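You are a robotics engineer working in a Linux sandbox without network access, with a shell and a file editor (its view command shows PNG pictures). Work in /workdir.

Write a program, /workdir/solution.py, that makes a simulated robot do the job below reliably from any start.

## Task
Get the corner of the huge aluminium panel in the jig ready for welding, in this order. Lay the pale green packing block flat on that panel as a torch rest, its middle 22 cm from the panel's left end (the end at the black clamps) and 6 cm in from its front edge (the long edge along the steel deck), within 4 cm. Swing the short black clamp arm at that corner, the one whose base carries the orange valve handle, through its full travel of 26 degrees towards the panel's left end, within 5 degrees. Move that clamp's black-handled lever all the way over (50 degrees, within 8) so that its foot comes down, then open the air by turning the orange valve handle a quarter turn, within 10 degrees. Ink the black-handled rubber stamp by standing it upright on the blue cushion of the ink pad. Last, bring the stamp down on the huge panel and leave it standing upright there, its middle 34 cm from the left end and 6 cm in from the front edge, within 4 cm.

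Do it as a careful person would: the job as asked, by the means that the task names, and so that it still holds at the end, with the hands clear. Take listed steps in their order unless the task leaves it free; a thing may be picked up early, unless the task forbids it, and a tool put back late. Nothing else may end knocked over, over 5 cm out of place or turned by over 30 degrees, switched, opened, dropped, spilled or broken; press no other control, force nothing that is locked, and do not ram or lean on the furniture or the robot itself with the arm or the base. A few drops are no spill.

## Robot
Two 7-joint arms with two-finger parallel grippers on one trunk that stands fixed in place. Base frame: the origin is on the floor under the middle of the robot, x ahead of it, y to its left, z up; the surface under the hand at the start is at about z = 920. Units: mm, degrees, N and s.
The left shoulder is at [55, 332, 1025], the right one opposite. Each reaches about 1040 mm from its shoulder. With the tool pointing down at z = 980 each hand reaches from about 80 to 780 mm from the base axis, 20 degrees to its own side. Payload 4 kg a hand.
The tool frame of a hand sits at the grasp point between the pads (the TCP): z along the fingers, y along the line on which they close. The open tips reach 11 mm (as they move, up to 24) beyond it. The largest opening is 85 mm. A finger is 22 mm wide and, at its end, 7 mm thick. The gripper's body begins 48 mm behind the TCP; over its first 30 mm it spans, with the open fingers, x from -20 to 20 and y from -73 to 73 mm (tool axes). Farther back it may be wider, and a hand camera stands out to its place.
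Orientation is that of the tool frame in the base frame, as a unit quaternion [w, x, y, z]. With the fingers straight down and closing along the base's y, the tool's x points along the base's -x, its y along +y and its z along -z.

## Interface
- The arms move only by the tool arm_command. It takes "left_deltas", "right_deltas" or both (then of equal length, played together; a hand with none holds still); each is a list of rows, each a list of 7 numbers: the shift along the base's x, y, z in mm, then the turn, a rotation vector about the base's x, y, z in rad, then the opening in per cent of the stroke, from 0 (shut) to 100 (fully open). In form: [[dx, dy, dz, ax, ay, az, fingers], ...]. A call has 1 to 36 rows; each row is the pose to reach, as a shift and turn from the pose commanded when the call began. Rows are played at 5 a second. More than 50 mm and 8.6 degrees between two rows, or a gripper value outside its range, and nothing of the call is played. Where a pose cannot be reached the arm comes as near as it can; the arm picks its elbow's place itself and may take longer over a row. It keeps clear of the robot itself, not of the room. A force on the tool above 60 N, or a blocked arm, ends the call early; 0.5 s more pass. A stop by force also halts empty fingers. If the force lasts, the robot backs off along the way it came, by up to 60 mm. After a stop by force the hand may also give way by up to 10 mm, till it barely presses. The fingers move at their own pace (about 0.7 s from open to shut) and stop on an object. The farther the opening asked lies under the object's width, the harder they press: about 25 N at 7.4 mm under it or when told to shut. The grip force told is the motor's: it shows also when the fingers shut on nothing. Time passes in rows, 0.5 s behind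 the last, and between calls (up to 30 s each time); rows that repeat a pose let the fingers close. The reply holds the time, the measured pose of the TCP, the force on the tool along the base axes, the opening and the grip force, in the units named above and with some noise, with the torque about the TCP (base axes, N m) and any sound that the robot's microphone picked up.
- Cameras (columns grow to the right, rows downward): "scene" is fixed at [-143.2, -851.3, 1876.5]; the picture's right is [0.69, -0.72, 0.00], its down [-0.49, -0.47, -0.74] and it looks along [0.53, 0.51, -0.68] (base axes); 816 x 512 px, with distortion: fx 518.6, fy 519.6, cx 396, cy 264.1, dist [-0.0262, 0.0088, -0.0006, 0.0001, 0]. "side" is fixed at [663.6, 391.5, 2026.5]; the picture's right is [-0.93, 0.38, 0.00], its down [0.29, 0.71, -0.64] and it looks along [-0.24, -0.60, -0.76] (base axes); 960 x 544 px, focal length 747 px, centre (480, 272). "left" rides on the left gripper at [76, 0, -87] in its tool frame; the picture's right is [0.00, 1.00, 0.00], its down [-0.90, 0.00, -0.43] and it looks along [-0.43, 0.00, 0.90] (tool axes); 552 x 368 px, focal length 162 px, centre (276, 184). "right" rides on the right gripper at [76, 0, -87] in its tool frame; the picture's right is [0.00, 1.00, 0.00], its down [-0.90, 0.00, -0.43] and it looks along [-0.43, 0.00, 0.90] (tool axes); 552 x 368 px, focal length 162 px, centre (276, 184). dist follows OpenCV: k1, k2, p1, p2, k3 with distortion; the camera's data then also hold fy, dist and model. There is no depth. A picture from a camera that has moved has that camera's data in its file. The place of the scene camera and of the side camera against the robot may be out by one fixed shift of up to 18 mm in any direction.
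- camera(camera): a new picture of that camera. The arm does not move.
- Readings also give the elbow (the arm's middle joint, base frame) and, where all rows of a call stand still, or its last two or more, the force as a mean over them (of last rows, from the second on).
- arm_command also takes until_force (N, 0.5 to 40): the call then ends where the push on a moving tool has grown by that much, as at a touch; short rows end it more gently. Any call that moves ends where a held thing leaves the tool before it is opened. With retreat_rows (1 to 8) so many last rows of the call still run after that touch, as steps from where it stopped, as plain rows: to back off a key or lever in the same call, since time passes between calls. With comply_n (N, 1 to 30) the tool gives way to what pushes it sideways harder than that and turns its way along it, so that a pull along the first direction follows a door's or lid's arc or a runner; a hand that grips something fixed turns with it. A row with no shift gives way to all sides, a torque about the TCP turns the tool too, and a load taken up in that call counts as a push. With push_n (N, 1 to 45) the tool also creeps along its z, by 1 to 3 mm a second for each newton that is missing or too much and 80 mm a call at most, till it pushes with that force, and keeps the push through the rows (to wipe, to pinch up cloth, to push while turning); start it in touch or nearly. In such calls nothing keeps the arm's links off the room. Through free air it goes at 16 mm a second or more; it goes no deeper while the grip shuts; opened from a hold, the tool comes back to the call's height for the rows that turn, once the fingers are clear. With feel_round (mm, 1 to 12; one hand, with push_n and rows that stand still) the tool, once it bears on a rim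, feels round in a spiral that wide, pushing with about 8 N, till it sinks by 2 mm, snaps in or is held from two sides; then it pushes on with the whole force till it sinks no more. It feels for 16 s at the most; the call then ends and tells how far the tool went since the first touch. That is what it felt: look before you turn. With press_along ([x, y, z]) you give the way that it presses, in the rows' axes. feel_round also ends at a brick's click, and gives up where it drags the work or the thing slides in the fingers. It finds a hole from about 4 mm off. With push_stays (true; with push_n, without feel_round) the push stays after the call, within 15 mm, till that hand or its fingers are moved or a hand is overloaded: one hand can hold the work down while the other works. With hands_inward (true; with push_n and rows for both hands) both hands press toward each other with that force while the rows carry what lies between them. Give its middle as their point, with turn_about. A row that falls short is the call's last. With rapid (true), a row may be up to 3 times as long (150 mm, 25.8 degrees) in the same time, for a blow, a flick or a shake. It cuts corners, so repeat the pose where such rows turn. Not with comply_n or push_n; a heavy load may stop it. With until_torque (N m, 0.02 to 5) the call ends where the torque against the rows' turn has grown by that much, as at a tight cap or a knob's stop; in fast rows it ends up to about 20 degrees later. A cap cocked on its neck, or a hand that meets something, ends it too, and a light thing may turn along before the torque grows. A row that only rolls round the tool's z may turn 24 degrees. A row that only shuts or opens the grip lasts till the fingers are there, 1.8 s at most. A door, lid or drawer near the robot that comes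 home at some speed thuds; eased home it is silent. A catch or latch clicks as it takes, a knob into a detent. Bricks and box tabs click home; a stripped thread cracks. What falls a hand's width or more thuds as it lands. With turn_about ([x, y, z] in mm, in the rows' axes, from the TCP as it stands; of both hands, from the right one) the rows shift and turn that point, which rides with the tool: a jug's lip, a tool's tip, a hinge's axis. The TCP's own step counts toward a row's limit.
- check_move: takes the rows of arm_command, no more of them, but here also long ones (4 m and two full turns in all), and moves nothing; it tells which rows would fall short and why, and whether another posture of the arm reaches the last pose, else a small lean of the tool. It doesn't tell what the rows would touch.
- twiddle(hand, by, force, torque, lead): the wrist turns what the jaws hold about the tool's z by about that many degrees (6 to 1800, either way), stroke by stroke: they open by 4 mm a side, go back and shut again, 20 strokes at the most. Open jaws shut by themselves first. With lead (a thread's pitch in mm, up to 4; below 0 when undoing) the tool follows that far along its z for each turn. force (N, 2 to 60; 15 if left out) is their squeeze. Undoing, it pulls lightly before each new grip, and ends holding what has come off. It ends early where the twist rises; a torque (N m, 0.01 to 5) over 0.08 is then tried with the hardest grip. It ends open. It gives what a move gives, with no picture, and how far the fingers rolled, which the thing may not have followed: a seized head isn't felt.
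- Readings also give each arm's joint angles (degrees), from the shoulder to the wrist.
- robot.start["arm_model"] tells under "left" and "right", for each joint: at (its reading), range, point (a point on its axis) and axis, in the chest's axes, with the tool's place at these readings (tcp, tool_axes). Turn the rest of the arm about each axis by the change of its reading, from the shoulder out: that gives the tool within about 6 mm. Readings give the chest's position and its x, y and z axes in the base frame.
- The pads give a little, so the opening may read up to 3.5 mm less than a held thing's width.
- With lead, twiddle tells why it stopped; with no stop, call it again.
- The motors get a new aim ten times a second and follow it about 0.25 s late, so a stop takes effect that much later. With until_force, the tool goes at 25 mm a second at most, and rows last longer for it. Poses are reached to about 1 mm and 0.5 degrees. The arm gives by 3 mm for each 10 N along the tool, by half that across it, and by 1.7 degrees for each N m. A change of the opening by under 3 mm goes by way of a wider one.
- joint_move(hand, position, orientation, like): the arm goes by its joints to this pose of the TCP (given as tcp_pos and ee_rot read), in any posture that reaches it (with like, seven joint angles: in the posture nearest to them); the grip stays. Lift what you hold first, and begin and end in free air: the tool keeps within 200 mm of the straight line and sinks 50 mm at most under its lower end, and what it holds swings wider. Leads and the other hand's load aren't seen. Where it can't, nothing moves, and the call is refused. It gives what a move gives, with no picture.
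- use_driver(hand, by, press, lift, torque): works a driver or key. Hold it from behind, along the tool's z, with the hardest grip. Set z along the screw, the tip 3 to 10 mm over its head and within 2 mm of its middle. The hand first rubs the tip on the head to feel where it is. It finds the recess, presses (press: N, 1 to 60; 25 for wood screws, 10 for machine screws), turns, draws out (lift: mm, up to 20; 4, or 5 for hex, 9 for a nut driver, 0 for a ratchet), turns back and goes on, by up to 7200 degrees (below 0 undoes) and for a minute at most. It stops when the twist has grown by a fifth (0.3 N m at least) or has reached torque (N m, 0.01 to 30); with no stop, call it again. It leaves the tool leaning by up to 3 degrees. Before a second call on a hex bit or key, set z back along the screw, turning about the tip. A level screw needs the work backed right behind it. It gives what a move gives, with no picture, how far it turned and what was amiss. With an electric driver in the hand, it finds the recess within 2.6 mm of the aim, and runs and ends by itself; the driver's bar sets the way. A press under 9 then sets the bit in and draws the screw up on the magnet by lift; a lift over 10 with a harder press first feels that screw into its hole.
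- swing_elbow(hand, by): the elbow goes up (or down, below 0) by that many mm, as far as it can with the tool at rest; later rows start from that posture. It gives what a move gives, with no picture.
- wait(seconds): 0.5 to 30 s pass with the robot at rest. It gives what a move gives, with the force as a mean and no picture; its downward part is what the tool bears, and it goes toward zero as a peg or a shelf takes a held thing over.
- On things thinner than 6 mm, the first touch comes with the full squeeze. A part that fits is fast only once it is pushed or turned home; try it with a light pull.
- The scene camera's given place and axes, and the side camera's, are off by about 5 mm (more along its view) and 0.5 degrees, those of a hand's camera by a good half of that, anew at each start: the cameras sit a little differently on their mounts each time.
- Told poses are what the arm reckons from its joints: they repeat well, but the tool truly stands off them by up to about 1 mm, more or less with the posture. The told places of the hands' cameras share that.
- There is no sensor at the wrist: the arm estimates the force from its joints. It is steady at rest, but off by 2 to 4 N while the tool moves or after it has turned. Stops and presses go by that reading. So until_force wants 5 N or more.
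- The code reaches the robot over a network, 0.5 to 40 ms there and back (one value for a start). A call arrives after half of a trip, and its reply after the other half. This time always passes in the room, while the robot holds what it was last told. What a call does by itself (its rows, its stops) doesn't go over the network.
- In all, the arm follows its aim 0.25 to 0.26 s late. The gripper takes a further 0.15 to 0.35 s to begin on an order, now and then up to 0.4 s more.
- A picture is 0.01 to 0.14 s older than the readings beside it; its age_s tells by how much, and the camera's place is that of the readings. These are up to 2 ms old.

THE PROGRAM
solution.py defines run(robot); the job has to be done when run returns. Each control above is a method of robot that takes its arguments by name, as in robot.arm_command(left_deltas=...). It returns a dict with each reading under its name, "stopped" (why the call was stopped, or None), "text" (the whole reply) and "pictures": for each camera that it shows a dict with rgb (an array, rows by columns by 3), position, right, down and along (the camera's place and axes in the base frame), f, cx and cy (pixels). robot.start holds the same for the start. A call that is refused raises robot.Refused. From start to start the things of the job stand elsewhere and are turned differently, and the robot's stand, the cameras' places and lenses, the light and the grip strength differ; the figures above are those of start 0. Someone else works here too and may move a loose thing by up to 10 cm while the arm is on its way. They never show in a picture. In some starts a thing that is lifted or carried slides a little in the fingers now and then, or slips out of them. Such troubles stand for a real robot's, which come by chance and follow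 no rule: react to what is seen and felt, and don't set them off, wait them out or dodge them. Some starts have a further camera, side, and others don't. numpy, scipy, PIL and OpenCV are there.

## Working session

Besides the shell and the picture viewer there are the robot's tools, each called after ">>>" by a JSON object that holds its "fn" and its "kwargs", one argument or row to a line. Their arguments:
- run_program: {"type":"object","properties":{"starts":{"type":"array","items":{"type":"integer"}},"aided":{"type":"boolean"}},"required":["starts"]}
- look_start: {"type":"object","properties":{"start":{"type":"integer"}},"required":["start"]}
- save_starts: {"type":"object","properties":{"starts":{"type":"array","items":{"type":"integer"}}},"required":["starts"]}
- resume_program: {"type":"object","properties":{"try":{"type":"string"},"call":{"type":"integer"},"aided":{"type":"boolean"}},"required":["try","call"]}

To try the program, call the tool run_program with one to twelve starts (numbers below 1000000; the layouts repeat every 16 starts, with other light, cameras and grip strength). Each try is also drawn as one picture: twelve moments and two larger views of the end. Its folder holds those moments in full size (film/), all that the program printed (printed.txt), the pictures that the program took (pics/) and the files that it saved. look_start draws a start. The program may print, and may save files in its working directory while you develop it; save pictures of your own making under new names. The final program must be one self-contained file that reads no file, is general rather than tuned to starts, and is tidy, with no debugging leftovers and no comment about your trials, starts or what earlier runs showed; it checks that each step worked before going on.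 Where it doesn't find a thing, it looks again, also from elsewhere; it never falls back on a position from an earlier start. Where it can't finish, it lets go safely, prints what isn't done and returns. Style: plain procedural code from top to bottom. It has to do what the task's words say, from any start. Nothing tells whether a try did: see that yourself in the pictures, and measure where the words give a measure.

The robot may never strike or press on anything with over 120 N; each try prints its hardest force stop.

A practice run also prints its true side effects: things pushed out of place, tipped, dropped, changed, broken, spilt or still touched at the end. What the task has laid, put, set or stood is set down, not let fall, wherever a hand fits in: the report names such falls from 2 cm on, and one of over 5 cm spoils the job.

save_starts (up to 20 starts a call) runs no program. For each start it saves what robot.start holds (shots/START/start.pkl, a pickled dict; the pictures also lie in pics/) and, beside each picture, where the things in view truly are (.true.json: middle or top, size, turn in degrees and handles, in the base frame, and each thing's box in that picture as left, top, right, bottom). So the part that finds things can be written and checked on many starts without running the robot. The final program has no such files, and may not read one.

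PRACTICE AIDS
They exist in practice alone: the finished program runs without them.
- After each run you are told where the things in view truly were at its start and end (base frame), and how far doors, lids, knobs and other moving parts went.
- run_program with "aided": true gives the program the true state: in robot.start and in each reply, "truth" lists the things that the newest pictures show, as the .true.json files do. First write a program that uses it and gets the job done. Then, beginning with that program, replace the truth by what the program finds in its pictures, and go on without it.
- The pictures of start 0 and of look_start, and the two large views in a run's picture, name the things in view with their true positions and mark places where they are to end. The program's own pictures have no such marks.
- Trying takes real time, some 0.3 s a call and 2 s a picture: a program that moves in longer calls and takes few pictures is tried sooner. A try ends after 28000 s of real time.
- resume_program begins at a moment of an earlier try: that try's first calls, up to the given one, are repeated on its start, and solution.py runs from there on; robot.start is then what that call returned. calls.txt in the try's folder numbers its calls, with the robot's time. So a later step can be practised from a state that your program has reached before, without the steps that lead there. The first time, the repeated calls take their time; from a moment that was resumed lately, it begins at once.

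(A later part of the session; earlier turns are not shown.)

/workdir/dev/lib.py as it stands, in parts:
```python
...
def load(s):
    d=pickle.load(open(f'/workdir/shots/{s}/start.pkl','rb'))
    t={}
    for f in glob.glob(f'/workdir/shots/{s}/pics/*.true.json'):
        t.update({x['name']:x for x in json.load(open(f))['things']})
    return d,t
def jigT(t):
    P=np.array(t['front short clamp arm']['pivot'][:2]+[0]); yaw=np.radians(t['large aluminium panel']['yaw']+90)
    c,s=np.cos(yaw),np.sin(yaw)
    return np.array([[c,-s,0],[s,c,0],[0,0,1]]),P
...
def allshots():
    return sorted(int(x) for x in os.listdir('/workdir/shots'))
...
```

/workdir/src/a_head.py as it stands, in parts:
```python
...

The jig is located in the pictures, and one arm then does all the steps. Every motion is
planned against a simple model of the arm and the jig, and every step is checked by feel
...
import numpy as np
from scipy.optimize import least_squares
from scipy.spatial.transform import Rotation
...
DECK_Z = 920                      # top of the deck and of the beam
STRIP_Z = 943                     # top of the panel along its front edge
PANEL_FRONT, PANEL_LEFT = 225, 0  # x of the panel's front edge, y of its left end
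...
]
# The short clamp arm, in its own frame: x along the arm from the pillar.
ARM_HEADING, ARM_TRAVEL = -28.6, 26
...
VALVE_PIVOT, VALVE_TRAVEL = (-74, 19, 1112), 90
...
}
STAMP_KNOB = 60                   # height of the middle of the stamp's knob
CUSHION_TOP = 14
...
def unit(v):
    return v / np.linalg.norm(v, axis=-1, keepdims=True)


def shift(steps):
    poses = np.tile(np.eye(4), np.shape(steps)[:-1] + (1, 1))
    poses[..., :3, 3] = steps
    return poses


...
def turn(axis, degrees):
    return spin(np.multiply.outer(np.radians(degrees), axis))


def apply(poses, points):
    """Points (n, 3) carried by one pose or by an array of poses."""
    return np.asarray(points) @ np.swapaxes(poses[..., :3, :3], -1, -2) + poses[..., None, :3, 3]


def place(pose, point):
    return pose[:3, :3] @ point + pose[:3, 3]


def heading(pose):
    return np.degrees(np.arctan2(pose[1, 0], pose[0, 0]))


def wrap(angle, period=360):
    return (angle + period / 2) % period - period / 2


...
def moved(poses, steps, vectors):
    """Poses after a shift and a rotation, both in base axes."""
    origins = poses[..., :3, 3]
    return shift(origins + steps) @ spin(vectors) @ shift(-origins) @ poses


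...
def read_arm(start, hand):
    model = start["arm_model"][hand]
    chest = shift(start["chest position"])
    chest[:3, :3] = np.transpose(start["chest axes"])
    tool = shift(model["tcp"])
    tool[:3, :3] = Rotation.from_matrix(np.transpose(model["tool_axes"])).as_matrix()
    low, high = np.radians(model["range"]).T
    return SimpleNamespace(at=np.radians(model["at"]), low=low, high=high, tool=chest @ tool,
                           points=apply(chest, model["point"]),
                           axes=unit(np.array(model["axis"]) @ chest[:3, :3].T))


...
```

```bash
cd /workdir && cat > src/c_see.py <<'EOF'
# ---------------------------------------------------------------- seeing

def prepare(camera, data):
    """A picture with its colour cast and brightness evened out, and its camera's geometry."""
    rgb = cv2.GaussianBlur(np.float32(data["rgb"]), (0, 0), 0.7)
    grey = rgb.mean(2)
    low, high = np.percentile(grey, (50, 85))
    white = np.median(rgb[(grey >= low) & (grey <= high)], 0) + 1
    hue, saturation, value = cv2.split(cv2.cvtColor(rgb / white, cv2.COLOR_RGB2HSV))
    lens = np.array([[data["f"], 0, data["cx"] - 0.5], [0, data.get("fy") or data["f"], data["cy"] - 0.5], Z])
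    down, right = (np.indices(grey.shape) - lens[[1, 0], 2, None, None]) / data["f"]
    own_fingers = (camera in ("left", "right")) & (down > 0.08) & (np.abs(right) < 0.6 + down)
    return SimpleNamespace(
        hue=hue, saturation=saturation, value=value, open_view=~own_fingers, lens=lens,
        distortion=np.zeros(5) if data.get("dist") is None else np.array(data["dist"], float),
        position=np.array(data["position"]), axes=np.array([data["right"], data["down"], data["along"]]))


def look(cell, camera=None):
    camera = camera or cell.hand
    return prepare(camera, cell.robot.camera(camera=camera)["pictures"][camera])


def ramp(values, low, high):
    return np.clip((values - low) / (high - low), 0, 1)


def coloured(picture, colour):
    """For each pixel, from 0 to 1, how clearly it has that colour."""
    hue, spread, saturation = COLOURS[colour]
    return (ramp(np.abs(wrap(picture.hue - hue)), 1.5 * spread, spread) * ramp(picture.value, 0.12, 0.25)
            * ramp(picture.saturation, 0.3 * saturation, 0.7 * saturation))


def sample(picture, layer, points, outside=0):
    """Values of a layer of the picture where it shows the points (..., 3)."""
    x, y, depth = np.moveaxis((points - picture.position) @ picture.axes.T, -1, 0)
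    x, y = np.where(depth > 10, np.array([x, y]) / np.maximum(depth, 10), 3).clip(-3, 3)
    k1, k2, p1, p2, k3 = picture.distortion
    r2 = np.minimum(x * x + y * y, 2)
    scale = 1 + r2 * (k1 + r2 * (k2 + r2 * k3)) + 2 * (p1 * y + p2 * x)
    (fx, _, cx), (_, fy, cy) = picture.lens[:2]
    pixels = [cy + fy * (scale * y + p1 * r2), cx + fx * (scale * x + p2 * r2)]
    return map_coordinates(np.float32(layer), pixels, order=1, cval=outside)


def rays(picture, pixels):
    """Directions, in the base frame, in which the pixels (n, 2) look."""
    flat = cv2.undistortPoints(np.float64(pixels).reshape(-1, 1, 2), picture.lens, picture.distortion)
    return unit(np.column_stack([flat[:, 0], np.ones(len(flat))]) @ picture.axes)


def points_on(lines, spacing):
    return np.concatenate([np.linspace(a, b, int(np.linalg.norm(np.subtract(a, b)) / spacing) + 2) for a, b in lines])


def best_nearby(score, poses, step, steps, turns=(0,)):
    """The pose that scores best on a level grid round the given poses, and its score."""
    grid = [(step * i, step * j, 0) for i, j in product(range(-steps, steps + 1), repeat=2)]
    trials = moved(np.reshape(poses, (-1, 1, 1, 4, 4)), np.array(grid)[:, None], np.outer(np.radians(turns), Z))
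    trials = trials.reshape(-1, 4, 4)
    scores = np.concatenate([score(some) for some in np.array_split(trials, len(trials) // 1000 + 1)])
    return trials[scores.argmax()], scores.max()


def main_heading(pictures):
    """The heading, to within quarter turns, that most level straight edges in the pictures have."""
    normals = [np.zeros((0, 3))]
    for picture in pictures:
        lines = cv2.createLineSegmentDetector().detect(np.uint8(np.clip(180 * picture.value, 0, 255)))[0]
        if lines is not None:
            ends = lines.reshape(-1, 2, 2)
            columns, rows = ends.mean(1).astype(int).T
            normals.append(np.cross(rays(picture, ends[:, 0]), rays(picture, ends[:, 1]))[picture.open_view[rows, columns]]
                           * picture.lens[0, 0])
    normals = np.concatenate(normals)
    trials = np.arange(-45, 45, 0.05)
    misses = wrap(np.degrees(np.arctan2(normals[:, 1], normals[:, 0])) - trials[:, None], 90)
    return trials[np.argmax(np.exp(-misses ** 2) @ np.abs(normals[:, 2]) ** 1.5)]


def jig_roughly(pictures):
    """The jig's frame from where the pictures show its black clamps on light ground, and a score."""
    dark, light = points_on(DARK_LINES, 50), points_on(LIGHT_LINES, 100)
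    handle = [np.add(VALVE_PIVOT, 40 * Y)]
    layers = [((ramp(p.value, 0.75, 0.45) - 0.5) * p.open_view,
               cv2.blur(cv2.dilate(coloured(p, "orange"), np.ones((13, 13))), (13, 13))) for p in pictures]

    def score(poses):
        return sum(sample(p, darkness, apply(poses, dark)).mean(1) - sample(p, darkness, apply(poses, light)).mean(1)
                   + 0.3 * sample(p, orange, apply(poses, handle))[:, 0] for p, (darkness, orange) in zip(pictures, layers))

    pose, _ = best_nearby(score, turn(Z, main_heading(pictures)), 30, 30, (0, 90, 180, 270))
    return best_nearby(score, pose, 5, 10)


def jig_exactly(picture, rough):
    """The jig's frame from the edges of beam, panel and clamp base in a close picture, and a score."""
    shade = np.log(picture.value + 0.1)
    darker = np.concatenate([points_on([line], 12) - 2 * towards for *line, towards in JIG_EDGES])
    lighter = np.concatenate([points_on([line], 12) + 2 * towards for *line, towards in JIG_EDGES])
    crosswise = darker[:, 0] == lighter[:, 0]

    def score(poses):
        a, b = (sample(picture, np.where(picture.open_view, shade, np.nan), apply(poses, side), np.nan)
                for side in (darker, lighter))
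        contrast = np.nan_to_num(np.tanh(3 * (b - a)))
        return np.sqrt(contrast[:, crosswise].sum(1).clip(0) * contrast[:, ~crosswise].sum(1).clip(0))

    pose = rough @ turn(Z, np.clip(wrap(main_heading([picture]) - heading(rough), 90), -2, 2))
    pose, _ = best_nearby(score, pose, 2, 30)
    return best_nearby(score, pose, 0.5, 4)


EOF
python3 - <<'EOF'
s=open('/workdir/src/a_head.py').read()
s=s.replace("from scipy.optimize import least_squares","from scipy.ndimage import map_coordinates")
s=s.replace("# The short clamp arm, in its own frame",'''# Lines that run through black and through light parts of the jig.
DARK_LINES = [((x, -90, 1000), (x, 250, 1000)) for x in (-70, 70)] + [
    ((-70, -90, 950), (70, -90, 950)), ((0, 0, 1030), (0, 0, 1160)), ((9, 168, 1030), (9, 168, 1160)),
    ((9, 230, 1110), (9, 880, 1110)), ((60, -33, 1110), (240, -131, 1110))]
LIGHT_LINES = [((x, -250, 920), (x, 900, 920)) for x in (-125, 160)] + [
    ((-120, -170, 920), (160, -170, 920)), ((-300, -400, 920), (150, -400, 920)),
    ((290, -250, 943), (290, -650, 943)), ((-80, 350, 920), (-80, 900, 920))]
# Sharp edges of the jig, each with the direction of its lighter side.
JIG_EDGES = [
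    ((-100, -135, 920), (100, -135, 920), -Y), ((-88, -108, 932), (88, -108, 932), -Y),
    ((-100, -135, 920), (-100, 305, 920), -X), ((100, -135, 920), (100, 305, 920), X),
    ((-145, -300, 920), (-145, 100, 920), X), ((185, -700, 920), (185, -100, 920), -X),
    ((225, -700, 943), (225, -100, 943), X), ((-400, -300, 920), (-145, -300, 920), -Y),
    ((-145, -302, 920), (185, -302, 920), -Y), ((-145, -298, 920), (185, -298, 920), Y)]
# The short clamp arm, in its own frame''')
s=s.replace("STAMP_KNOB = 60",'''# Hue, its spread and saturation.
COLOURS = {"green": (153, 25, 0.16), "wood": (28, 9, 0.45), "blue": (222, 12, 0.45), "orange": (12, 7, 0.6)}
STAMP_KNOB = 60''')
open('/workdir/src/a_head.py','w').write(s)
EOF
cat > dev/t_jig.py <<'EOF'
import sys,time; sys.path.insert(0,'/workdir/dev')
from lib import load,allshots,jigT
exec(open('src/a_head.py').read()+open('src/b_move.py').read()+open('src/c_see.py').read())
np.set_printoptions(suppress=True,linewidth=200,precision=1)
for s in allshots()[int(sys.argv[1])::2]:
    d,t=load(s); R,P=jigT(t); T=shift(P); T[:3,:3]=R; out=[]
    for cams in (('scene','side','left','right'),('scene','left','right')):
        t0=time.time(); pics=[prepare(k,c) for k,c in d['pictures'].items() if k in cams]
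        p,sc=jig_roughly(pics); out.append('%5.0f %5.0f yaw %5.1f sc %.2f'%(*(p[:2,3]-P[:2]),wrap(heading(p)-heading(T)),sc))
    print('%3d'%s,*out,'%.1fs'%(time.time()-t0),sep=' | ')
EOF
export OMP_NUM_THREADS=1 OPENBLAS_NUM_THREADS=1; (python3 dev/t_jig.py 0 > /tmp/a.txt 2>&1 & python3 dev/t_jig.py 1 > /tmp/b.txt 2>&1; wait); sort -n /tmp/a.txt /tmp/b.txt
```

```text
  0 |    -4    10 yaw   0.6 sc 2.19 |    -9   -20 yaw   0.8 sc 1.56 | 0.9s
  1 |    19    10 yaw   0.1 sc 2.14 |    19    10 yaw  -0.0 sc 1.14 | 0.6s
  2 |    16   -10 yaw   0.2 sc 1.66 |    16     0 yaw   0.3 sc 1.08 | 0.9s
  3 |   -19    10 yaw   0.2 sc 1.80 |     1    35 yaw   0.1 sc 0.97 | 0.8s
  4 |   -19   -15 yaw  -0.0 sc 1.58 |   -24   -20 yaw   0.2 sc 0.93 | 0.9s
  5 |    -4   -10 yaw   0.3 sc 1.92 |     1     5 yaw   0.5 sc 1.04 | 0.7s
  6 |    -9    -5 yaw  -0.3 sc 1.65 |    -9    -5 yaw  -0.2 sc 0.92 | 0.9s
  7 |    -9     5 yaw  -0.0 sc 1.97 |    -4   -20 yaw   0.1 sc 1.33 | 0.6s
  8 |    -9   -40 yaw  -0.1 sc 2.01 |    -4   -40 yaw  -0.6 sc 1.24 | 0.8s
  9 |   -14    15 yaw   0.4 sc 1.72 |   -19    15 yaw   0.5 sc 1.07 | 0.5s
 10 |     1    10 yaw  -0.1 sc 1.93 |    16    20 yaw  -0.3 sc 0.99 | 0.6s
 11 |     1   -10 yaw   0.3 sc 2.07 |     1   -10 yaw   0.6 sc 1.35 | 0.6s
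 12 |     6    20 yaw  -0.1 sc 1.78 |     1     0 yaw  -0.1 sc 1.13 | 0.6s
 13 |    11     5 yaw   0.3 sc 1.79 |    11   -10 yaw   0.3 sc 1.14 | 0.5s
 14 |    16    -5 yaw   0.0 sc 1.99 |     1     5 yaw   0.3 sc 1.06 | 0.8s
 15 |    -9    25 yaw  -0.4 sc 1.72 |   -34    10 yaw  -0.6 sc 1.09 | 0.5s
 16 |    -4     0 yaw   0.0 sc 2.13 |   -14   -15 yaw   0.1 sc 1.28 | 0.8s
 17 |    -1    30 yaw  -0.3 sc 2.13 |   -21    15 yaw  -0.1 sc 1.17 | 0.5s
 18 |   -14   -15 yaw   0.4 sc 1.82 |   -14   -15 yaw   0.5 sc 1.12 | 0.6s
 19 |     1   -20 yaw   0.1 sc 1.56 |     1   -20 yaw   0.0 sc 1.05 | 0.5s
 20 |    -4    15 yaw  -0.3 sc 2.04 |    11   -10 yaw  -0.4 sc 1.21 | 0.6s
 21 |     6    30 yaw   0.0 sc 1.81 |    -4     0 yaw   0.0 sc 0.95 | 0.6s
 22 |    -9   -10 yaw  -0.1 sc 1.90 |     6   -10 yaw   0.0 sc 1.23 | 0.5s
 23 |     1     0 yaw   0.0 sc 1.89 |     1     0 yaw  -0.4 sc 1.26 | 0.5s
 24 |    -4   -10 yaw  -0.0 sc 1.87 |    -4   -10 yaw   0.0 sc 0.93 | 0.6s
 25 |     1     0 yaw  -0.2 sc 1.89 |     1   -20 yaw  -0.3 sc 1.23 | 0.6s
 26 |    11    15 yaw  -0.1 sc 2.03 |     6   -10 yaw  -0.3 sc 1.38 | 0.6s
 27 |    11    20 yaw   0.0 sc 1.75 |     1     5 yaw   0.7 sc 1.05 | 0.7s
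 28 |     1    15 yaw   0.4 sc 1.85 |     1    20 yaw   0.5 sc 1.13 | 0.5s
 29 |   -14   -15 yaw  -0.2 sc 1.96 |    -4   -30 yaw  -0.5 sc 1.15 | 0.6s
 30 |    11    10 yaw  -0.2 sc 2.01 |    11    30 yaw  -0.3 sc 1.08 | 0.6s
 31 |   -19     0 yaw   0.2 sc 1.85 |   -19     5 yaw   0.3 sc 1.15 | 0.5s
 33 |   -11   -20 yaw   0.3 sc 2.10 |     9   -15 yaw   0.7 sc 1.18 | 0.9s
 49 |     4   -10 yaw   0.4 sc 2.13 |     4   -10 yaw   0.2 sc 1.19 | 0.6s
 65 |     4   -15 yaw   0.2 sc 2.40 |    -1   -15 yaw   0.1 sc 1.38 | 0.9s
 81 |    14     5 yaw   0.2 sc 2.24 |    19     0 yaw   0.1 sc 1.26 | 0.7s
```

```bash
cd /workdir && cat >> src/c_see.py <<'EOF'
def seen_from(frame, point):
    return place(np.linalg.inv(frame), point)


def ground_height(cell, name, point):
    """Height of what a thing would rest on at that point."""
    if name != "pad" and "pad" in cell.things and np.all(np.abs(seen_from(cell.things["pad"], point)[:2]) < (55, 36)):
        return cell.things["pad"][2, 3] + CUSHION_TOP
    return STRIP_Z if seen_from(cell.jig, point)[0] > PANEL_FRONT else DECK_Z


def outline(*rings):
    """Points round level rectangles, each given as (length, width, height)."""
    corners = np.array([(1, 1, 2), (-1, 1, 2), (-1, -1, 2), (1, -1, 2), (1, 1, 2)]) / 2
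    return points_on([side for ring in rings for side in zip(corners[:-1] * ring, corners[1:] * ring)], 12)


def spot(cell, name, picture):
    """Pose of a loose thing at rest that the picture shows, or None."""
    kind = THINGS[name]
    colour, dark = coloured(picture, kind.colour), ramp(picture.value, 0.55, 0.35)
    body, handle = outline(*kind.rings), outline(*STAMP_HANDLE)
    _, _, sizes, middles = cv2.connectedComponentsWithStats(np.uint8(colour > 0.5))
    best, best_score = None, 0.6
    for blob in 1 + np.argsort(-sizes[1:, cv2.CC_STAT_AREA])[:10]:
        ray, point = rays(picture, middles[blob])[0], place(cell.jig, DECK_MIDDLE)
        for _ in range(2):
            ground = ground_height(cell, name, point)
            distance = (ground + 12 - picture.position[2]) / min(ray[2], -0.01)
            point = picture.position + distance * ray
        pixel = distance / picture.lens[0, 0]
        if sizes[blob, cv2.CC_STAT_AREA] * pixel ** 2 < 150 or np.linalg.norm(seen_from(cell.jig, point) - DECK_MIDDLE) > 480:
            continue
        # Black may be a finger or the handle in front of the thing, so it counts half.
        layer = cv2.GaussianBlur(np.maximum(colour, 0.5 * dark), (0, 0), 1 / pixel)

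        def score(poses):
            fit = sample(picture, layer, apply(poses, body), 0.4).mean(1)
            if name == "stamp":
                fit = 0.7 * fit + 0.3 * sample(picture, dark, apply(poses, handle), 0.4).mean(1)
            return fit

        for rest in kind.rests:
            pose, _ = best_nearby(score, shift([*point[:2], ground]) @ rest, 6, 6, range(0, 360, 15))
            pose, _ = best_nearby(score, pose, 2, 3, range(-9, 10, 3))
            pose, fit = best_nearby(score, pose, 0.6, 3, range(-2, 3))
            if fit > best_score and sample(picture, colour, apply(pose, body)).mean() > 0.35:
                best, best_score = pose, fit
                cell.fit = (round(fit, 2), round(sample(picture, colour, apply(pose, body)).mean(), 2))
    return best


EOF
cat > dev/t_see.py <<'EOF'
import sys,time,glob,json,ast; sys.path.insert(0,'/workdir/dev')
from lib import load,allshots,jigT
exec(open('src/a_head.py').read()+open('src/b_move.py').read()+open('src/c_see.py').read())
THINGS={'block':SimpleNamespace(colour='green',rings=[(70,38,1),(63,27,15),(40,10,15)],rests=[np.eye(4)]),
 'stamp':SimpleNamespace(colour='wood',rings=[(59,25,5),(59,25,19)],rests=[np.eye(4),shift(14*Z)@turn(X,90)]),
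 'pad':SimpleNamespace(colour='blue',rings=[(98,60,14),(60,30,14)],rests=[np.eye(4)])}
STAMP_HANDLE=[(8,8,35),(17,17,62),(8,8,71)]; DECK_MIDDLE=(0,-430,920)
np.set_printoptions(suppress=True,linewidth=200,precision=1)
for s in map(int,sys.argv[1:]):
    d,t=load(s); R,P=jigT(t); T=shift(P); T[:3,:3]=R
    cell=SimpleNamespace(jig=T,things={})
    print('==',s,[(t[k].get('centre') or t[k].get('top'),t[k]['yaw']) for k in('packing block','rubber stamp','ink pad')])
    for n,f in enumerate(sorted(glob.glob(f'runs/006_start{s}/pics/*_right.png'))):
        if 14<n<26: continue
        c=json.load(open(f[:-3]+'json')); c['rgb']=cv2.imread(f)[...,::-1]; p=prepare('right',c); out=[]; t0=time.time()
        for name in('pad','block','stamp'):
            x=spot(cell,name,p)
            if x is not None and name=='pad' and 'pad' not in cell.things: cell.things[name]=x
            out.append('%-36s'%('-' if x is None else '%4.0f %4.0f %3.0f %4.0f %.2f %.2f'%(*x[:3,3],wrap(heading(x),180),*cell.fit)))
        j,sc=jig_exactly(p,shift((21,-17,0))@T)
        print(f[-13:-10],*out,'jig %3.0f %3.0f %4.1f sc %.0f'%(*(j[:2,3]-P[:2]),wrap(heading(j)-heading(T)),sc),'%.1f'%(time.time()-t0))
EOF
export OMP_NUM_THREADS=1 OPENBLAS_NUM_THREADS=1; (python3 dev/t_see.py 6 > /tmp/a.txt 2>&1 & python3 dev/t_see.py 11 > /tmp/b.txt 2>&1; wait); cat /tmp/a.txt /tmp/b.txt | tr -s ' '
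```

```text
== 6 [([241.0, -545.0, 928.0], 113.0), ([352.0, -571.0, 957.0], 60.0), ([318.0, -765.0, 928.0], 80.0)]
000 349 -768 920 83 0.79 0.62 235 -546 920 -65 0.82 0.83 349 -569 920 48 0.78 0.69 jig -2 -4 0.1 sc 38 0.8
005 354 -766 920 80 0.98 0.99 243 -543 920 -69 0.84 0.85 353 -569 920 61 0.63 0.37 jig 2 -2 0.2 sc 39 0.7
008 354 -766 920 80 0.98 0.99 242 -543 920 -70 0.84 0.85 352 -569 920 61 0.62 0.36 jig 1 -2 0.1 sc 39 0.7
009 354 -766 920 80 0.98 0.99 243 -543 920 -70 0.85 0.85 353 -568 920 61 0.62 0.36 jig 1 -2 0.1 sc 38 0.7
010 355 -766 920 81 0.98 0.99 243 -543 920 -68 0.84 0.84 353 -569 920 61 0.62 0.37 jig 1 -2 0.1 sc 39 0.7
011 354 -766 920 80 0.98 0.99 243 -543 920 -70 0.84 0.85 353 -569 920 61 0.62 0.37 jig 1 -2 0.1 sc 39 0.7
016 - 240 -544 920 -67 0.77 0.80 349 -567 920 59 0.69 0.55 jig -12 -4 0.2 sc 14 0.6
019 - 241 -545 920 -68 0.73 0.77 349 -570 920 62 0.73 0.61 jig 8 -6 0.3 sc 9 0.6
021 - 244 -544 920 -65 0.66 0.66 353 -565 920 58 0.67 0.62 jig 17 -9 0.1 sc 5 0.6
023 - 236 -548 920 -63 0.78 0.72 353 -565 920 58 0.67 0.62 jig 16 -10 -0.3 sc 5 0.6
026 - 210 -487 920 -68 1.00 1.00 351 -566 920 59 0.70 0.68 jig -16 -5 0.1 sc 10 0.6
029 - 625 -399 943 80 0.99 1.00 - jig 5 -8 0.1 sc 20 0.5
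031 - 627 -421 943 79 0.74 0.71 - jig 8 -8 0.0 sc 18 0.5
035 - 624 -419 943 79 0.74 0.78 - jig 2 -6 -0.0 sc 29 0.5
041 - - - jig 2 5 0.1 sc 7 0.4
123 355 -769 920 80 0.98 0.99 - 354 -573 920 60 0.78 0.67 jig -27 -64 0.2 sc 10 0.6
126 355 -768 920 81 0.98 0.99 - 354 -573 920 61 0.78 0.67 jig -4 -64 0.2 sc 11 0.6
127 355 -768 920 81 0.98 0.99 - 354 -573 920 61 0.78 0.67 jig -4 -64 0.3 sc 11 0.6
131 - - - jig 4 -2 0.2 sc 37 0.6
134 - - - jig -6 -2 0.2 sc 34 0.6
136 - - 361 -592 934 73 0.66 0.50 jig -6 -2 0.2 sc 34 0.7
138 - - 331 -563 934 28 0.76 0.45 jig -7 -2 0.2 sc 34 0.6
140 - - 350 -579 920 61 0.87 0.84 jig -6 -2 0.2 sc 33 0.6
142 352 -773 920 76 0.64 0.52 - 353 -780 934 80 0.78 0.57 jig -41 -79 0.2 sc 0 0.5
143 352 -773 920 76 0.65 0.51 - 353 -780 934 80 0.78 0.58 jig -41 -79 0.2 sc 0 0.4
146 356 -770 920 80 0.68 0.60 - 332 -771 948 48 0.75 0.45 jig -41 -79 0.2 sc 0 0.4
149 356 -770 920 80 0.79 0.74 - - jig -27 -76 0.1 sc 3 0.4
150 356 -769 920 80 0.79 0.74 - - jig -26 -74 0.1 sc 3 0.3
154 355 -770 920 80 0.81 0.78 - - jig -26 -6 0.2 sc 11 0.4
156 355 -771 920 80 0.78 0.72 - - jig -6 -48 0.2 sc 4 0.3
159 355 -771 920 81 0.74 0.62 - 366 -793 948 78 0.70 0.44 jig 3 -64 0.2 sc 2 0.3
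161 354 -771 920 79 0.68 0.53 - 339 -775 934 47 0.66 0.41 jig -8 -64 0.2 sc 3 0.3
163 356 -772 920 81 0.72 0.65 - 351 -783 934 80 0.83 0.64 jig -33 -62 0.2 sc 4 0.4
165 - 629 -418 943 80 0.75 0.67 635 -549 957 -88 0.85 0.69 jig 6 -1 0.2 sc 32 0.4
168 - 629 -420 943 80 0.70 0.57 637 -553 957 89 0.83 0.56 jig 7 -1 0.1 sc 29 0.4
171 - 629 -421 943 79 0.81 0.82 633 -543 957 86 0.68 0.52 jig 5 -1 0.1 sc 37 0.4
175 359 -767 920 79 0.97 0.95 626 -422 943 79 0.80 0.82 623 -542 943 89 0.63 0.38 jig 0 -2 0.2 sc 25 0.5
== 11 [([361.0, -648.0, 928.0], -167.0), ([464.0, -599.0, 957.0], 10.0), ([335.0, -785.0, 928.0], -59.0)]
000 304 -806 920 -57 0.82 0.69 365 -649 920 14 0.87 0.88 471 -601 920 9 0.79 0.71 jig 4 -3 -0.3 sc 25 0.8
005 - 361 -648 920 13 0.89 0.90 466 -598 920 12 0.75 0.61 jig 3 -0 -0.2 sc 42 0.7
008 - 361 -648 920 12 0.88 0.89 465 -598 920 12 0.75 0.60 jig 2 -0 -0.2 sc 42 0.7
009 - 360 -648 920 12 0.88 0.89 465 -598 920 12 0.75 0.60 jig 3 -0 -0.2 sc 42 0.7
010 - 361 -648 920 12 0.88 0.90 465 -598 920 12 0.74 0.60 jig 3 -0 -0.2 sc 42 0.7
011 - 361 -648 920 12 0.88 0.90 465 -598 920 12 0.75 0.60 jig 3 -0 -0.2 sc 42 0.7
016 302 -806 920 -59 0.79 0.66 365 -648 920 12 0.90 0.95 471 -597 920 15 0.70 0.66 jig 8 -2 -1.1 sc 20 0.8
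018 303 -806 920 -61 0.64 0.41 364 -648 920 13 0.90 0.95 476 -611 934 13 0.73 0.67 jig 11 6 -2.0 sc 13 0.7
021 - 367 -647 920 12 0.90 0.99 476 -592 920 20 0.75 0.69 jig -7 14 2.0 sc 5 0.7
023 - 366 -648 920 12 0.91 0.97 490 -606 934 17 0.75 0.55 jig -7 14 2.0 sc 5 0.7
025 - 415 -642 920 13 1.00 1.00 - jig -6 6 2.0 sc 11 0.6
028 - 737 -402 943 60 1.00 1.00 - jig -2 6 -0.7 sc 8 0.5
030 - 727 -417 943 59 0.92 0.98 - jig -4 6 -0.6 sc 5 0.5
034 - 726 -417 943 60 0.86 0.89 - jig 0 4 -0.6 sc 19 0.5
040 - - - jig -0 0 -0.0 sc 14 0.5
122 303 -803 920 -60 1.00 1.00 - 465 -597 920 11 0.79 0.65 jig 4 1 -0.2 sc 47 0.6
125 303 -803 920 -60 1.00 1.00 - 465 -597 920 11 0.78 0.63 jig 5 1 -0.3 sc 48 0.6
126 303 -803 920 -60 1.00 1.00 - 465 -597 920 11 0.78 0.63 jig 4 1 -0.3 sc 48 0.6
130 301 -803 920 -57 0.89 0.80 - 461 -596 920 7 0.74 0.55 jig 4 2 -0.3 sc 40 0.7
133 300 -802 920 -63 0.78 0.56 - 459 -597 920 7 0.77 0.57 jig 2 2 -0.2 sc 26 0.6
135 297 -803 920 -59 0.73 0.50 - 456 -598 920 8 0.79 0.62 jig -20 2 -0.1 sc 10 0.6
137 298 -803 920 -61 0.81 0.68 - 461 -597 920 8 0.80 0.63 jig -19 2 -0.2 sc 10 0.6
139 298 -802 920 -60 0.90 0.81 - 454 -595 920 11 0.93 0.97 jig 3 3 -0.2 sc 20 0.6
142 305 -804 920 -59 0.76 0.70 - 301 -792 934 -59 0.82 0.68 jig 10 2 -0.6 sc 6 0.4
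143 306 -804 920 -59 0.76 0.70 - 301 -792 934 -59 0.82 0.68 jig 9 2 -0.6 sc 6 0.6
145 305 -804 920 -60 0.67 0.58 - 305 -800 934 -59 0.68 0.56 jig 10 2 -0.6 sc 5 0.6
148 306 -804 920 -59 0.82 0.77 734 -415 943 59 0.90 0.90 - jig 8 0 -0.5 sc 7 0.7
149 306 -805 920 -59 0.81 0.77 734 -415 943 59 0.91 0.91 - jig 8 0 -0.5 sc 7 0.7
154 305 -804 920 -59 0.83 0.79 - 283 -808 948 -35 0.61 0.36 jig 6 2 -0.2 sc 20 0.6
156 305 -804 920 -59 0.81 0.73 - - jig 6 2 -0.2 sc 14 0.6
158 305 -802 920 -59 0.78 0.70 - 286 -804 948 -41 0.73 0.45 jig -35 -1 2.0 sc 1 0.6
160 305 -803 920 -59 0.64 0.50 - 283 -805 948 -36 0.77 0.44 jig -38 -2 2.0 sc 1 0.6
162 307 -802 920 -61 0.65 0.53 - 297 -794 934 -58 0.82 0.50 jig -14 -2 2.0 sc 6 0.6
165 - - 719 -533 943 -44 0.82 0.54 jig 80 -65 -0.4 sc 0 0.6
167 - - 733 -519 957 -70 0.77 0.45 jig 78 -78 -0.4 sc 0 0.5
170 - 717 -394 943 -30 0.68 0.38 723 -538 943 -45 0.69 0.49 jig 42 -72 -0.5 sc 3 0.7
175 - 724 -416 943 62 0.84 0.86 725 -543 943 -47 0.71 0.56 jig 12 3 -0.5 sc 24 0.6
```

```bash
cd /workdir && python3 - <<'EOF'
s=open('src/c_see.py').read()
a=s.index('def outline(')
s=s[:a]+'''def silhouettes(kind, poses, eye, directions):
    """For each pose of a thing and each line of sight, whether it meets its body, and its black handle."""
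    axes = np.float32(poses[:, :3, :3].transpose(2, 0, 1))
    eye = np.float32((axes * (eye - poses[:, :3, 3])).sum(2, keepdims=True))
    directions = axes @ np.float32(directions.T) + 1e-9
    body, handle = np.zeros((2, *directions.shape[1:]), bool)
    for length, width, bottom, top in kind.slabs:
        a, b = ((np.float32(corner)[:, None, None] - eye) / directions
                for corner in ((-length / 2, -width / 2, bottom), (length / 2, width / 2, top)))
        body |= np.minimum(a, b).max(0) < np.maximum(a, b).min(0)
    for height, radius in kind.handle:
        middle = np.float32(height * Z)[:, None, None] - eye
        handle |= (middle ** 2).sum(0) - (middle * directions).sum(0) ** 2 < radius ** 2
    return body & ~handle, handle


def fit_thing(kind, picture, colour, point, ground):
    """The pose near a point in which a thing overlaps best with what the picture shows, and that overlap."""
    ray = unit(point - picture.position)
    across = unit(np.cross(ray, picture.axes[1]))
    number = np.arange(1500)[:, None]
    disc = np.sqrt(number / 1500) * (np.cos(2.4 * number) * across + np.sin(2.4 * number) * np.cross(ray, across))
    points = point + 80 * disc
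    directions = unit(points - picture.position)
    seen, dark = sample(picture, colour, points), sample(picture, ramp(picture.value, 0.6, 0.4) * (1 - colour), points, 0.7)
    # Black may be a finger in front of the thing, so it hardly counts against a pose.
    absent = 1 - seen - 0.8 * dark

    def overlap(poses):
        body, handle = silhouettes(kind, poses, picture.position, directions)
        return (body @ seen + 0.5 * (handle @ dark)) / (1 + seen.sum() + body @ absent + 0.5 * handle.sum(1))

    fits = []
    for rest, period, belief in kind.rests:
        pose, _ = best_nearby(overlap, shift([*point[:2], ground]) @ rest, 7, 4, range(0, period, 15))
        pose, _ = best_nearby(overlap, pose, 2.5, 3, range(-12, 13, 4))
        pose, score = best_nearby(overlap, pose, 0.8, 2, range(-3, 4))
        fits.append((pose, belief * score))
    return max(fits, key=lambda fit: fit[1])


def spot(cell, name, picture):
    """Pose of a loose thing at rest that the picture shows, or None."""
    colour = coloured(picture, THINGS[name].colour)
    _, _, sizes, middles = cv2.connectedComponentsWithStats(np.uint8(colour > 0.5))
    best, best_score = None, 0.5
    for blob in 1 + np.argsort(-sizes[1:, cv2.CC_STAT_AREA])[:10]:
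        ray, point = rays(picture, middles[blob])[0], place(cell.jig, DECK_MIDDLE)
        for _ in range(2):
            ground = ground_height(cell, name, point)
            distance = (ground + 12 - picture.position[2]) / min(ray[2], -0.01)
            point = picture.position + distance * ray
        area = sizes[blob, cv2.CC_STAT_AREA] * (distance / picture.lens[0, 0]) ** 2
        if area > 60 and np.linalg.norm(seen_from(cell.jig, point) - DECK_MIDDLE) < 480:
            pose, score = fit_thing(THINGS[name], picture, colour, point, ground)
            if score > best_score:
                best, best_score = pose, score
                cell.fit = (score,)
    return best


'''
open('src/c_see.py','w').write(s)
s=open('dev/t_see.py').read()
a=s.index("THINGS="); b=s.index("np.set_print")
s=s[:a]+'''UP=(np.eye(4),180,1)
THINGS={'block':SimpleNamespace(colour='green',slabs=[(71,39,0,4),(68,34,4,10),(65,29,10,16)],handle=[],rests=[UP]),
 'stamp':SimpleNamespace(colour='wood',slabs=[(61,27,3,20)],handle=[(27,7),(37,7),(48,9),(62,14)],rests=[UP,(shift(14*Z)@turn(X,90),360,0.9)]),
 'pad':SimpleNamespace(colour='blue',slabs=[(102,64,12,14)],handle=[],rests=[UP])}
DECK_MIDDLE=(0,-430,920)
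'''+s[b:]
s=s.replace("%.2f %.2f'%(*x","%.2f'%(*x").replace("        j,sc=jig_exactly(p,shift((21,-17,0))@T)\n","").replace(",'jig %3.0f %3.0f %4.1f sc %.0f'%(*(j[:2,3]-P[:2]),wrap(heading(j)-heading(T)),sc)","").replace("if 14<n<26","if 14<n<26 or 1<n<6")
open('dev/t_see.py','w').write(s)
EOF
export OMP_NUM_THREADS=1 OPENBLAS_NUM_THREADS=1; (python3 dev/t_see.py 6 > /tmp/a.txt 2>&1 & python3 dev/t_see.py 11 > /tmp/b.txt 2>&1; wait); cat /tmp/a.txt /tmp/b.txt | tr -s ' '; python3 - <<'EOF'
import cv2,glob,numpy as np,sys
sys.path.insert(0,'dev')
from lib import *
ims=[cv2.imread(f'runs/006_start{s}/pics/{n}_right.png')[:300,76:476] for s,ns in ((6,(131,134,136,138)),(6,(140,146,154,159)),(11,(133,135,156,158))) for n in ns]
cv2.imwrite('dev/c.png',grid(ims,4))
EOF
```

```text
== 6 [([241.0, -545.0, 928.0], 113.0), ([352.0, -571.0, 957.0], 60.0), ([318.0, -765.0, 928.0], 80.0)]
000 349 -766 920 81 0.87 238 -544 920 -69 0.90 347 -571 920 57 0.79 0.6
005 353 -767 920 81 0.95 242 -544 920 -66 0.94 355 -570 920 53 0.80 0.5
016 - 239 -546 920 -67 0.91 347 -569 920 62 0.79 0.4
019 - 240 -547 920 -68 0.92 348 -569 920 58 0.79 0.5
021 - 239 -548 920 -65 0.87 347 -572 920 60 0.80 0.5
023 - 241 -547 920 -71 0.86 347 -572 920 60 0.80 0.3
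026 - 221 -506 920 -86 0.54 348 -570 920 59 0.80 0.4
029 - 625 -405 943 78 0.82 - 0.1
031 - 622 -424 943 79 0.86 - 0.2
035 - 621 -419 943 80 0.90 - 0.1
041 - - - 0.0
123 354 -770 920 80 0.95 - 353 -574 920 57 0.82 0.3
126 354 -770 920 80 0.95 - 353 -574 920 57 0.82 0.4
127 354 -770 920 80 0.95 - 353 -574 920 57 0.82 0.3
131 - - 353 -572 920 61 0.75 0.3
134 353 -761 920 84 0.72 - 353 -570 920 58 0.69 0.3
136 358 -760 920 -43 0.53 - 354 -569 920 59 0.69 0.5
138 362 -771 920 85 0.62 - 354 -570 920 59 0.70 0.6
140 - - 347 -583 920 63 0.64 0.4
142 355 -770 920 80 0.66 - 353 -779 934 79 0.84 0.4
143 355 -770 920 80 0.67 - 353 -779 934 79 0.84 0.4
146 355 -769 920 79 0.67 - 355 -771 934 79 0.78 0.4
149 355 -770 920 80 0.75 - 355 -773 934 80 0.80 0.5
150 355 -770 920 80 0.75 - 355 -773 934 80 0.80 0.4
154 355 -771 920 80 0.75 - 355 -776 934 76 0.82 0.4
156 356 -770 920 80 0.72 - 354 -776 934 72 0.73 0.4
159 356 -770 920 81 0.71 - 357 -771 934 81 0.75 0.4
161 356 -770 920 80 0.66 - 356 -772 934 81 0.79 0.4
163 356 -770 920 81 0.67 - 352 -780 934 80 0.78 0.4
165 343 -779 920 -16 0.58 626 -422 943 79 0.90 625 -546 943 -90 0.79 0.5
168 342 -782 920 -13 0.57 626 -421 943 80 0.86 625 -542 943 89 0.77 0.5
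171 342 -784 920 -13 0.64 625 -421 943 82 0.92 625 -541 943 -90 0.79 0.5
175 358 -768 920 80 0.94 623 -422 943 80 0.93 624 -543 943 -88 0.85 0.5
== 11 [([361.0, -648.0, 928.0], -167.0), ([464.0, -599.0, 957.0], 10.0), ([335.0, -785.0, 928.0], -59.0)]
000 302 -805 920 -59 0.80 363 -649 920 13 0.91 466 -600 920 10 0.76 0.8
005 - 361 -648 920 13 0.91 466 -599 920 10 0.77 0.5
016 308 -804 920 -58 0.86 363 -648 920 11 0.94 469 -599 920 9 0.81 0.6
018 307 -806 920 -61 0.66 363 -648 920 13 0.94 470 -598 920 13 0.85 0.7
021 - 363 -648 920 12 0.94 468 -598 920 15 0.84 0.5
023 - 363 -648 920 13 0.88 476 -596 920 14 0.85 0.5
025 - - 471 -572 920 33 0.71 0.7
028 - 733 -407 943 57 0.71 - 0.2
030 - 727 -418 943 59 0.87 - 0.2
034 - 726 -419 943 60 0.94 - 0.1
040 - - - 0.1
122 303 -803 920 -60 0.92 - 466 -597 920 15 0.81 0.4
125 303 -802 920 -60 0.92 - 466 -596 920 9 0.83 0.4
126 303 -802 920 -60 0.92 - 466 -597 920 12 0.83 0.4
130 302 -808 920 -61 0.94 - 462 -597 920 9 0.80 0.5
133 302 -807 920 -61 0.85 - 463 -597 920 5 0.81 0.4
135 298 -808 920 -59 0.82 - 462 -597 920 9 0.76 0.4
137 299 -808 920 -61 0.91 - 463 -597 920 9 0.76 0.4
139 300 -805 920 -60 0.94 - 444 -595 920 16 0.63 0.4
142 305 -804 920 -57 0.65 - 302 -793 934 -58 0.76 0.5
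143 305 -804 920 -57 0.65 - 302 -794 934 -59 0.77 0.4
145 306 -805 920 -57 0.63 - 304 -801 934 -60 0.78 0.4
148 304 -803 920 -61 0.69 734 -415 943 59 0.92 304 -798 934 -65 0.82 0.5
149 304 -803 920 -61 0.69 734 -414 943 58 0.92 304 -799 934 -65 0.82 0.6
154 305 -803 920 -60 0.73 - 305 -803 934 -57 0.81 0.4
156 305 -803 920 -60 0.73 - 305 -802 934 -59 0.88 0.4
158 306 -803 920 -61 0.69 - 305 -803 934 -59 0.87 0.4
160 306 -803 920 -60 0.56 - 305 -800 934 -63 0.89 0.4
162 307 -804 920 -58 0.56 - 297 -796 934 -55 0.81 0.4
165 - - 720 -534 943 -48 0.82 0.3
167 - - 725 -538 943 -45 0.87 0.3
170 - 724 -389 943 -41 0.71 724 -539 943 -43 0.83 0.5
175 - 724 -418 943 61 0.91 725 -541 943 -47 0.76 0.4
```

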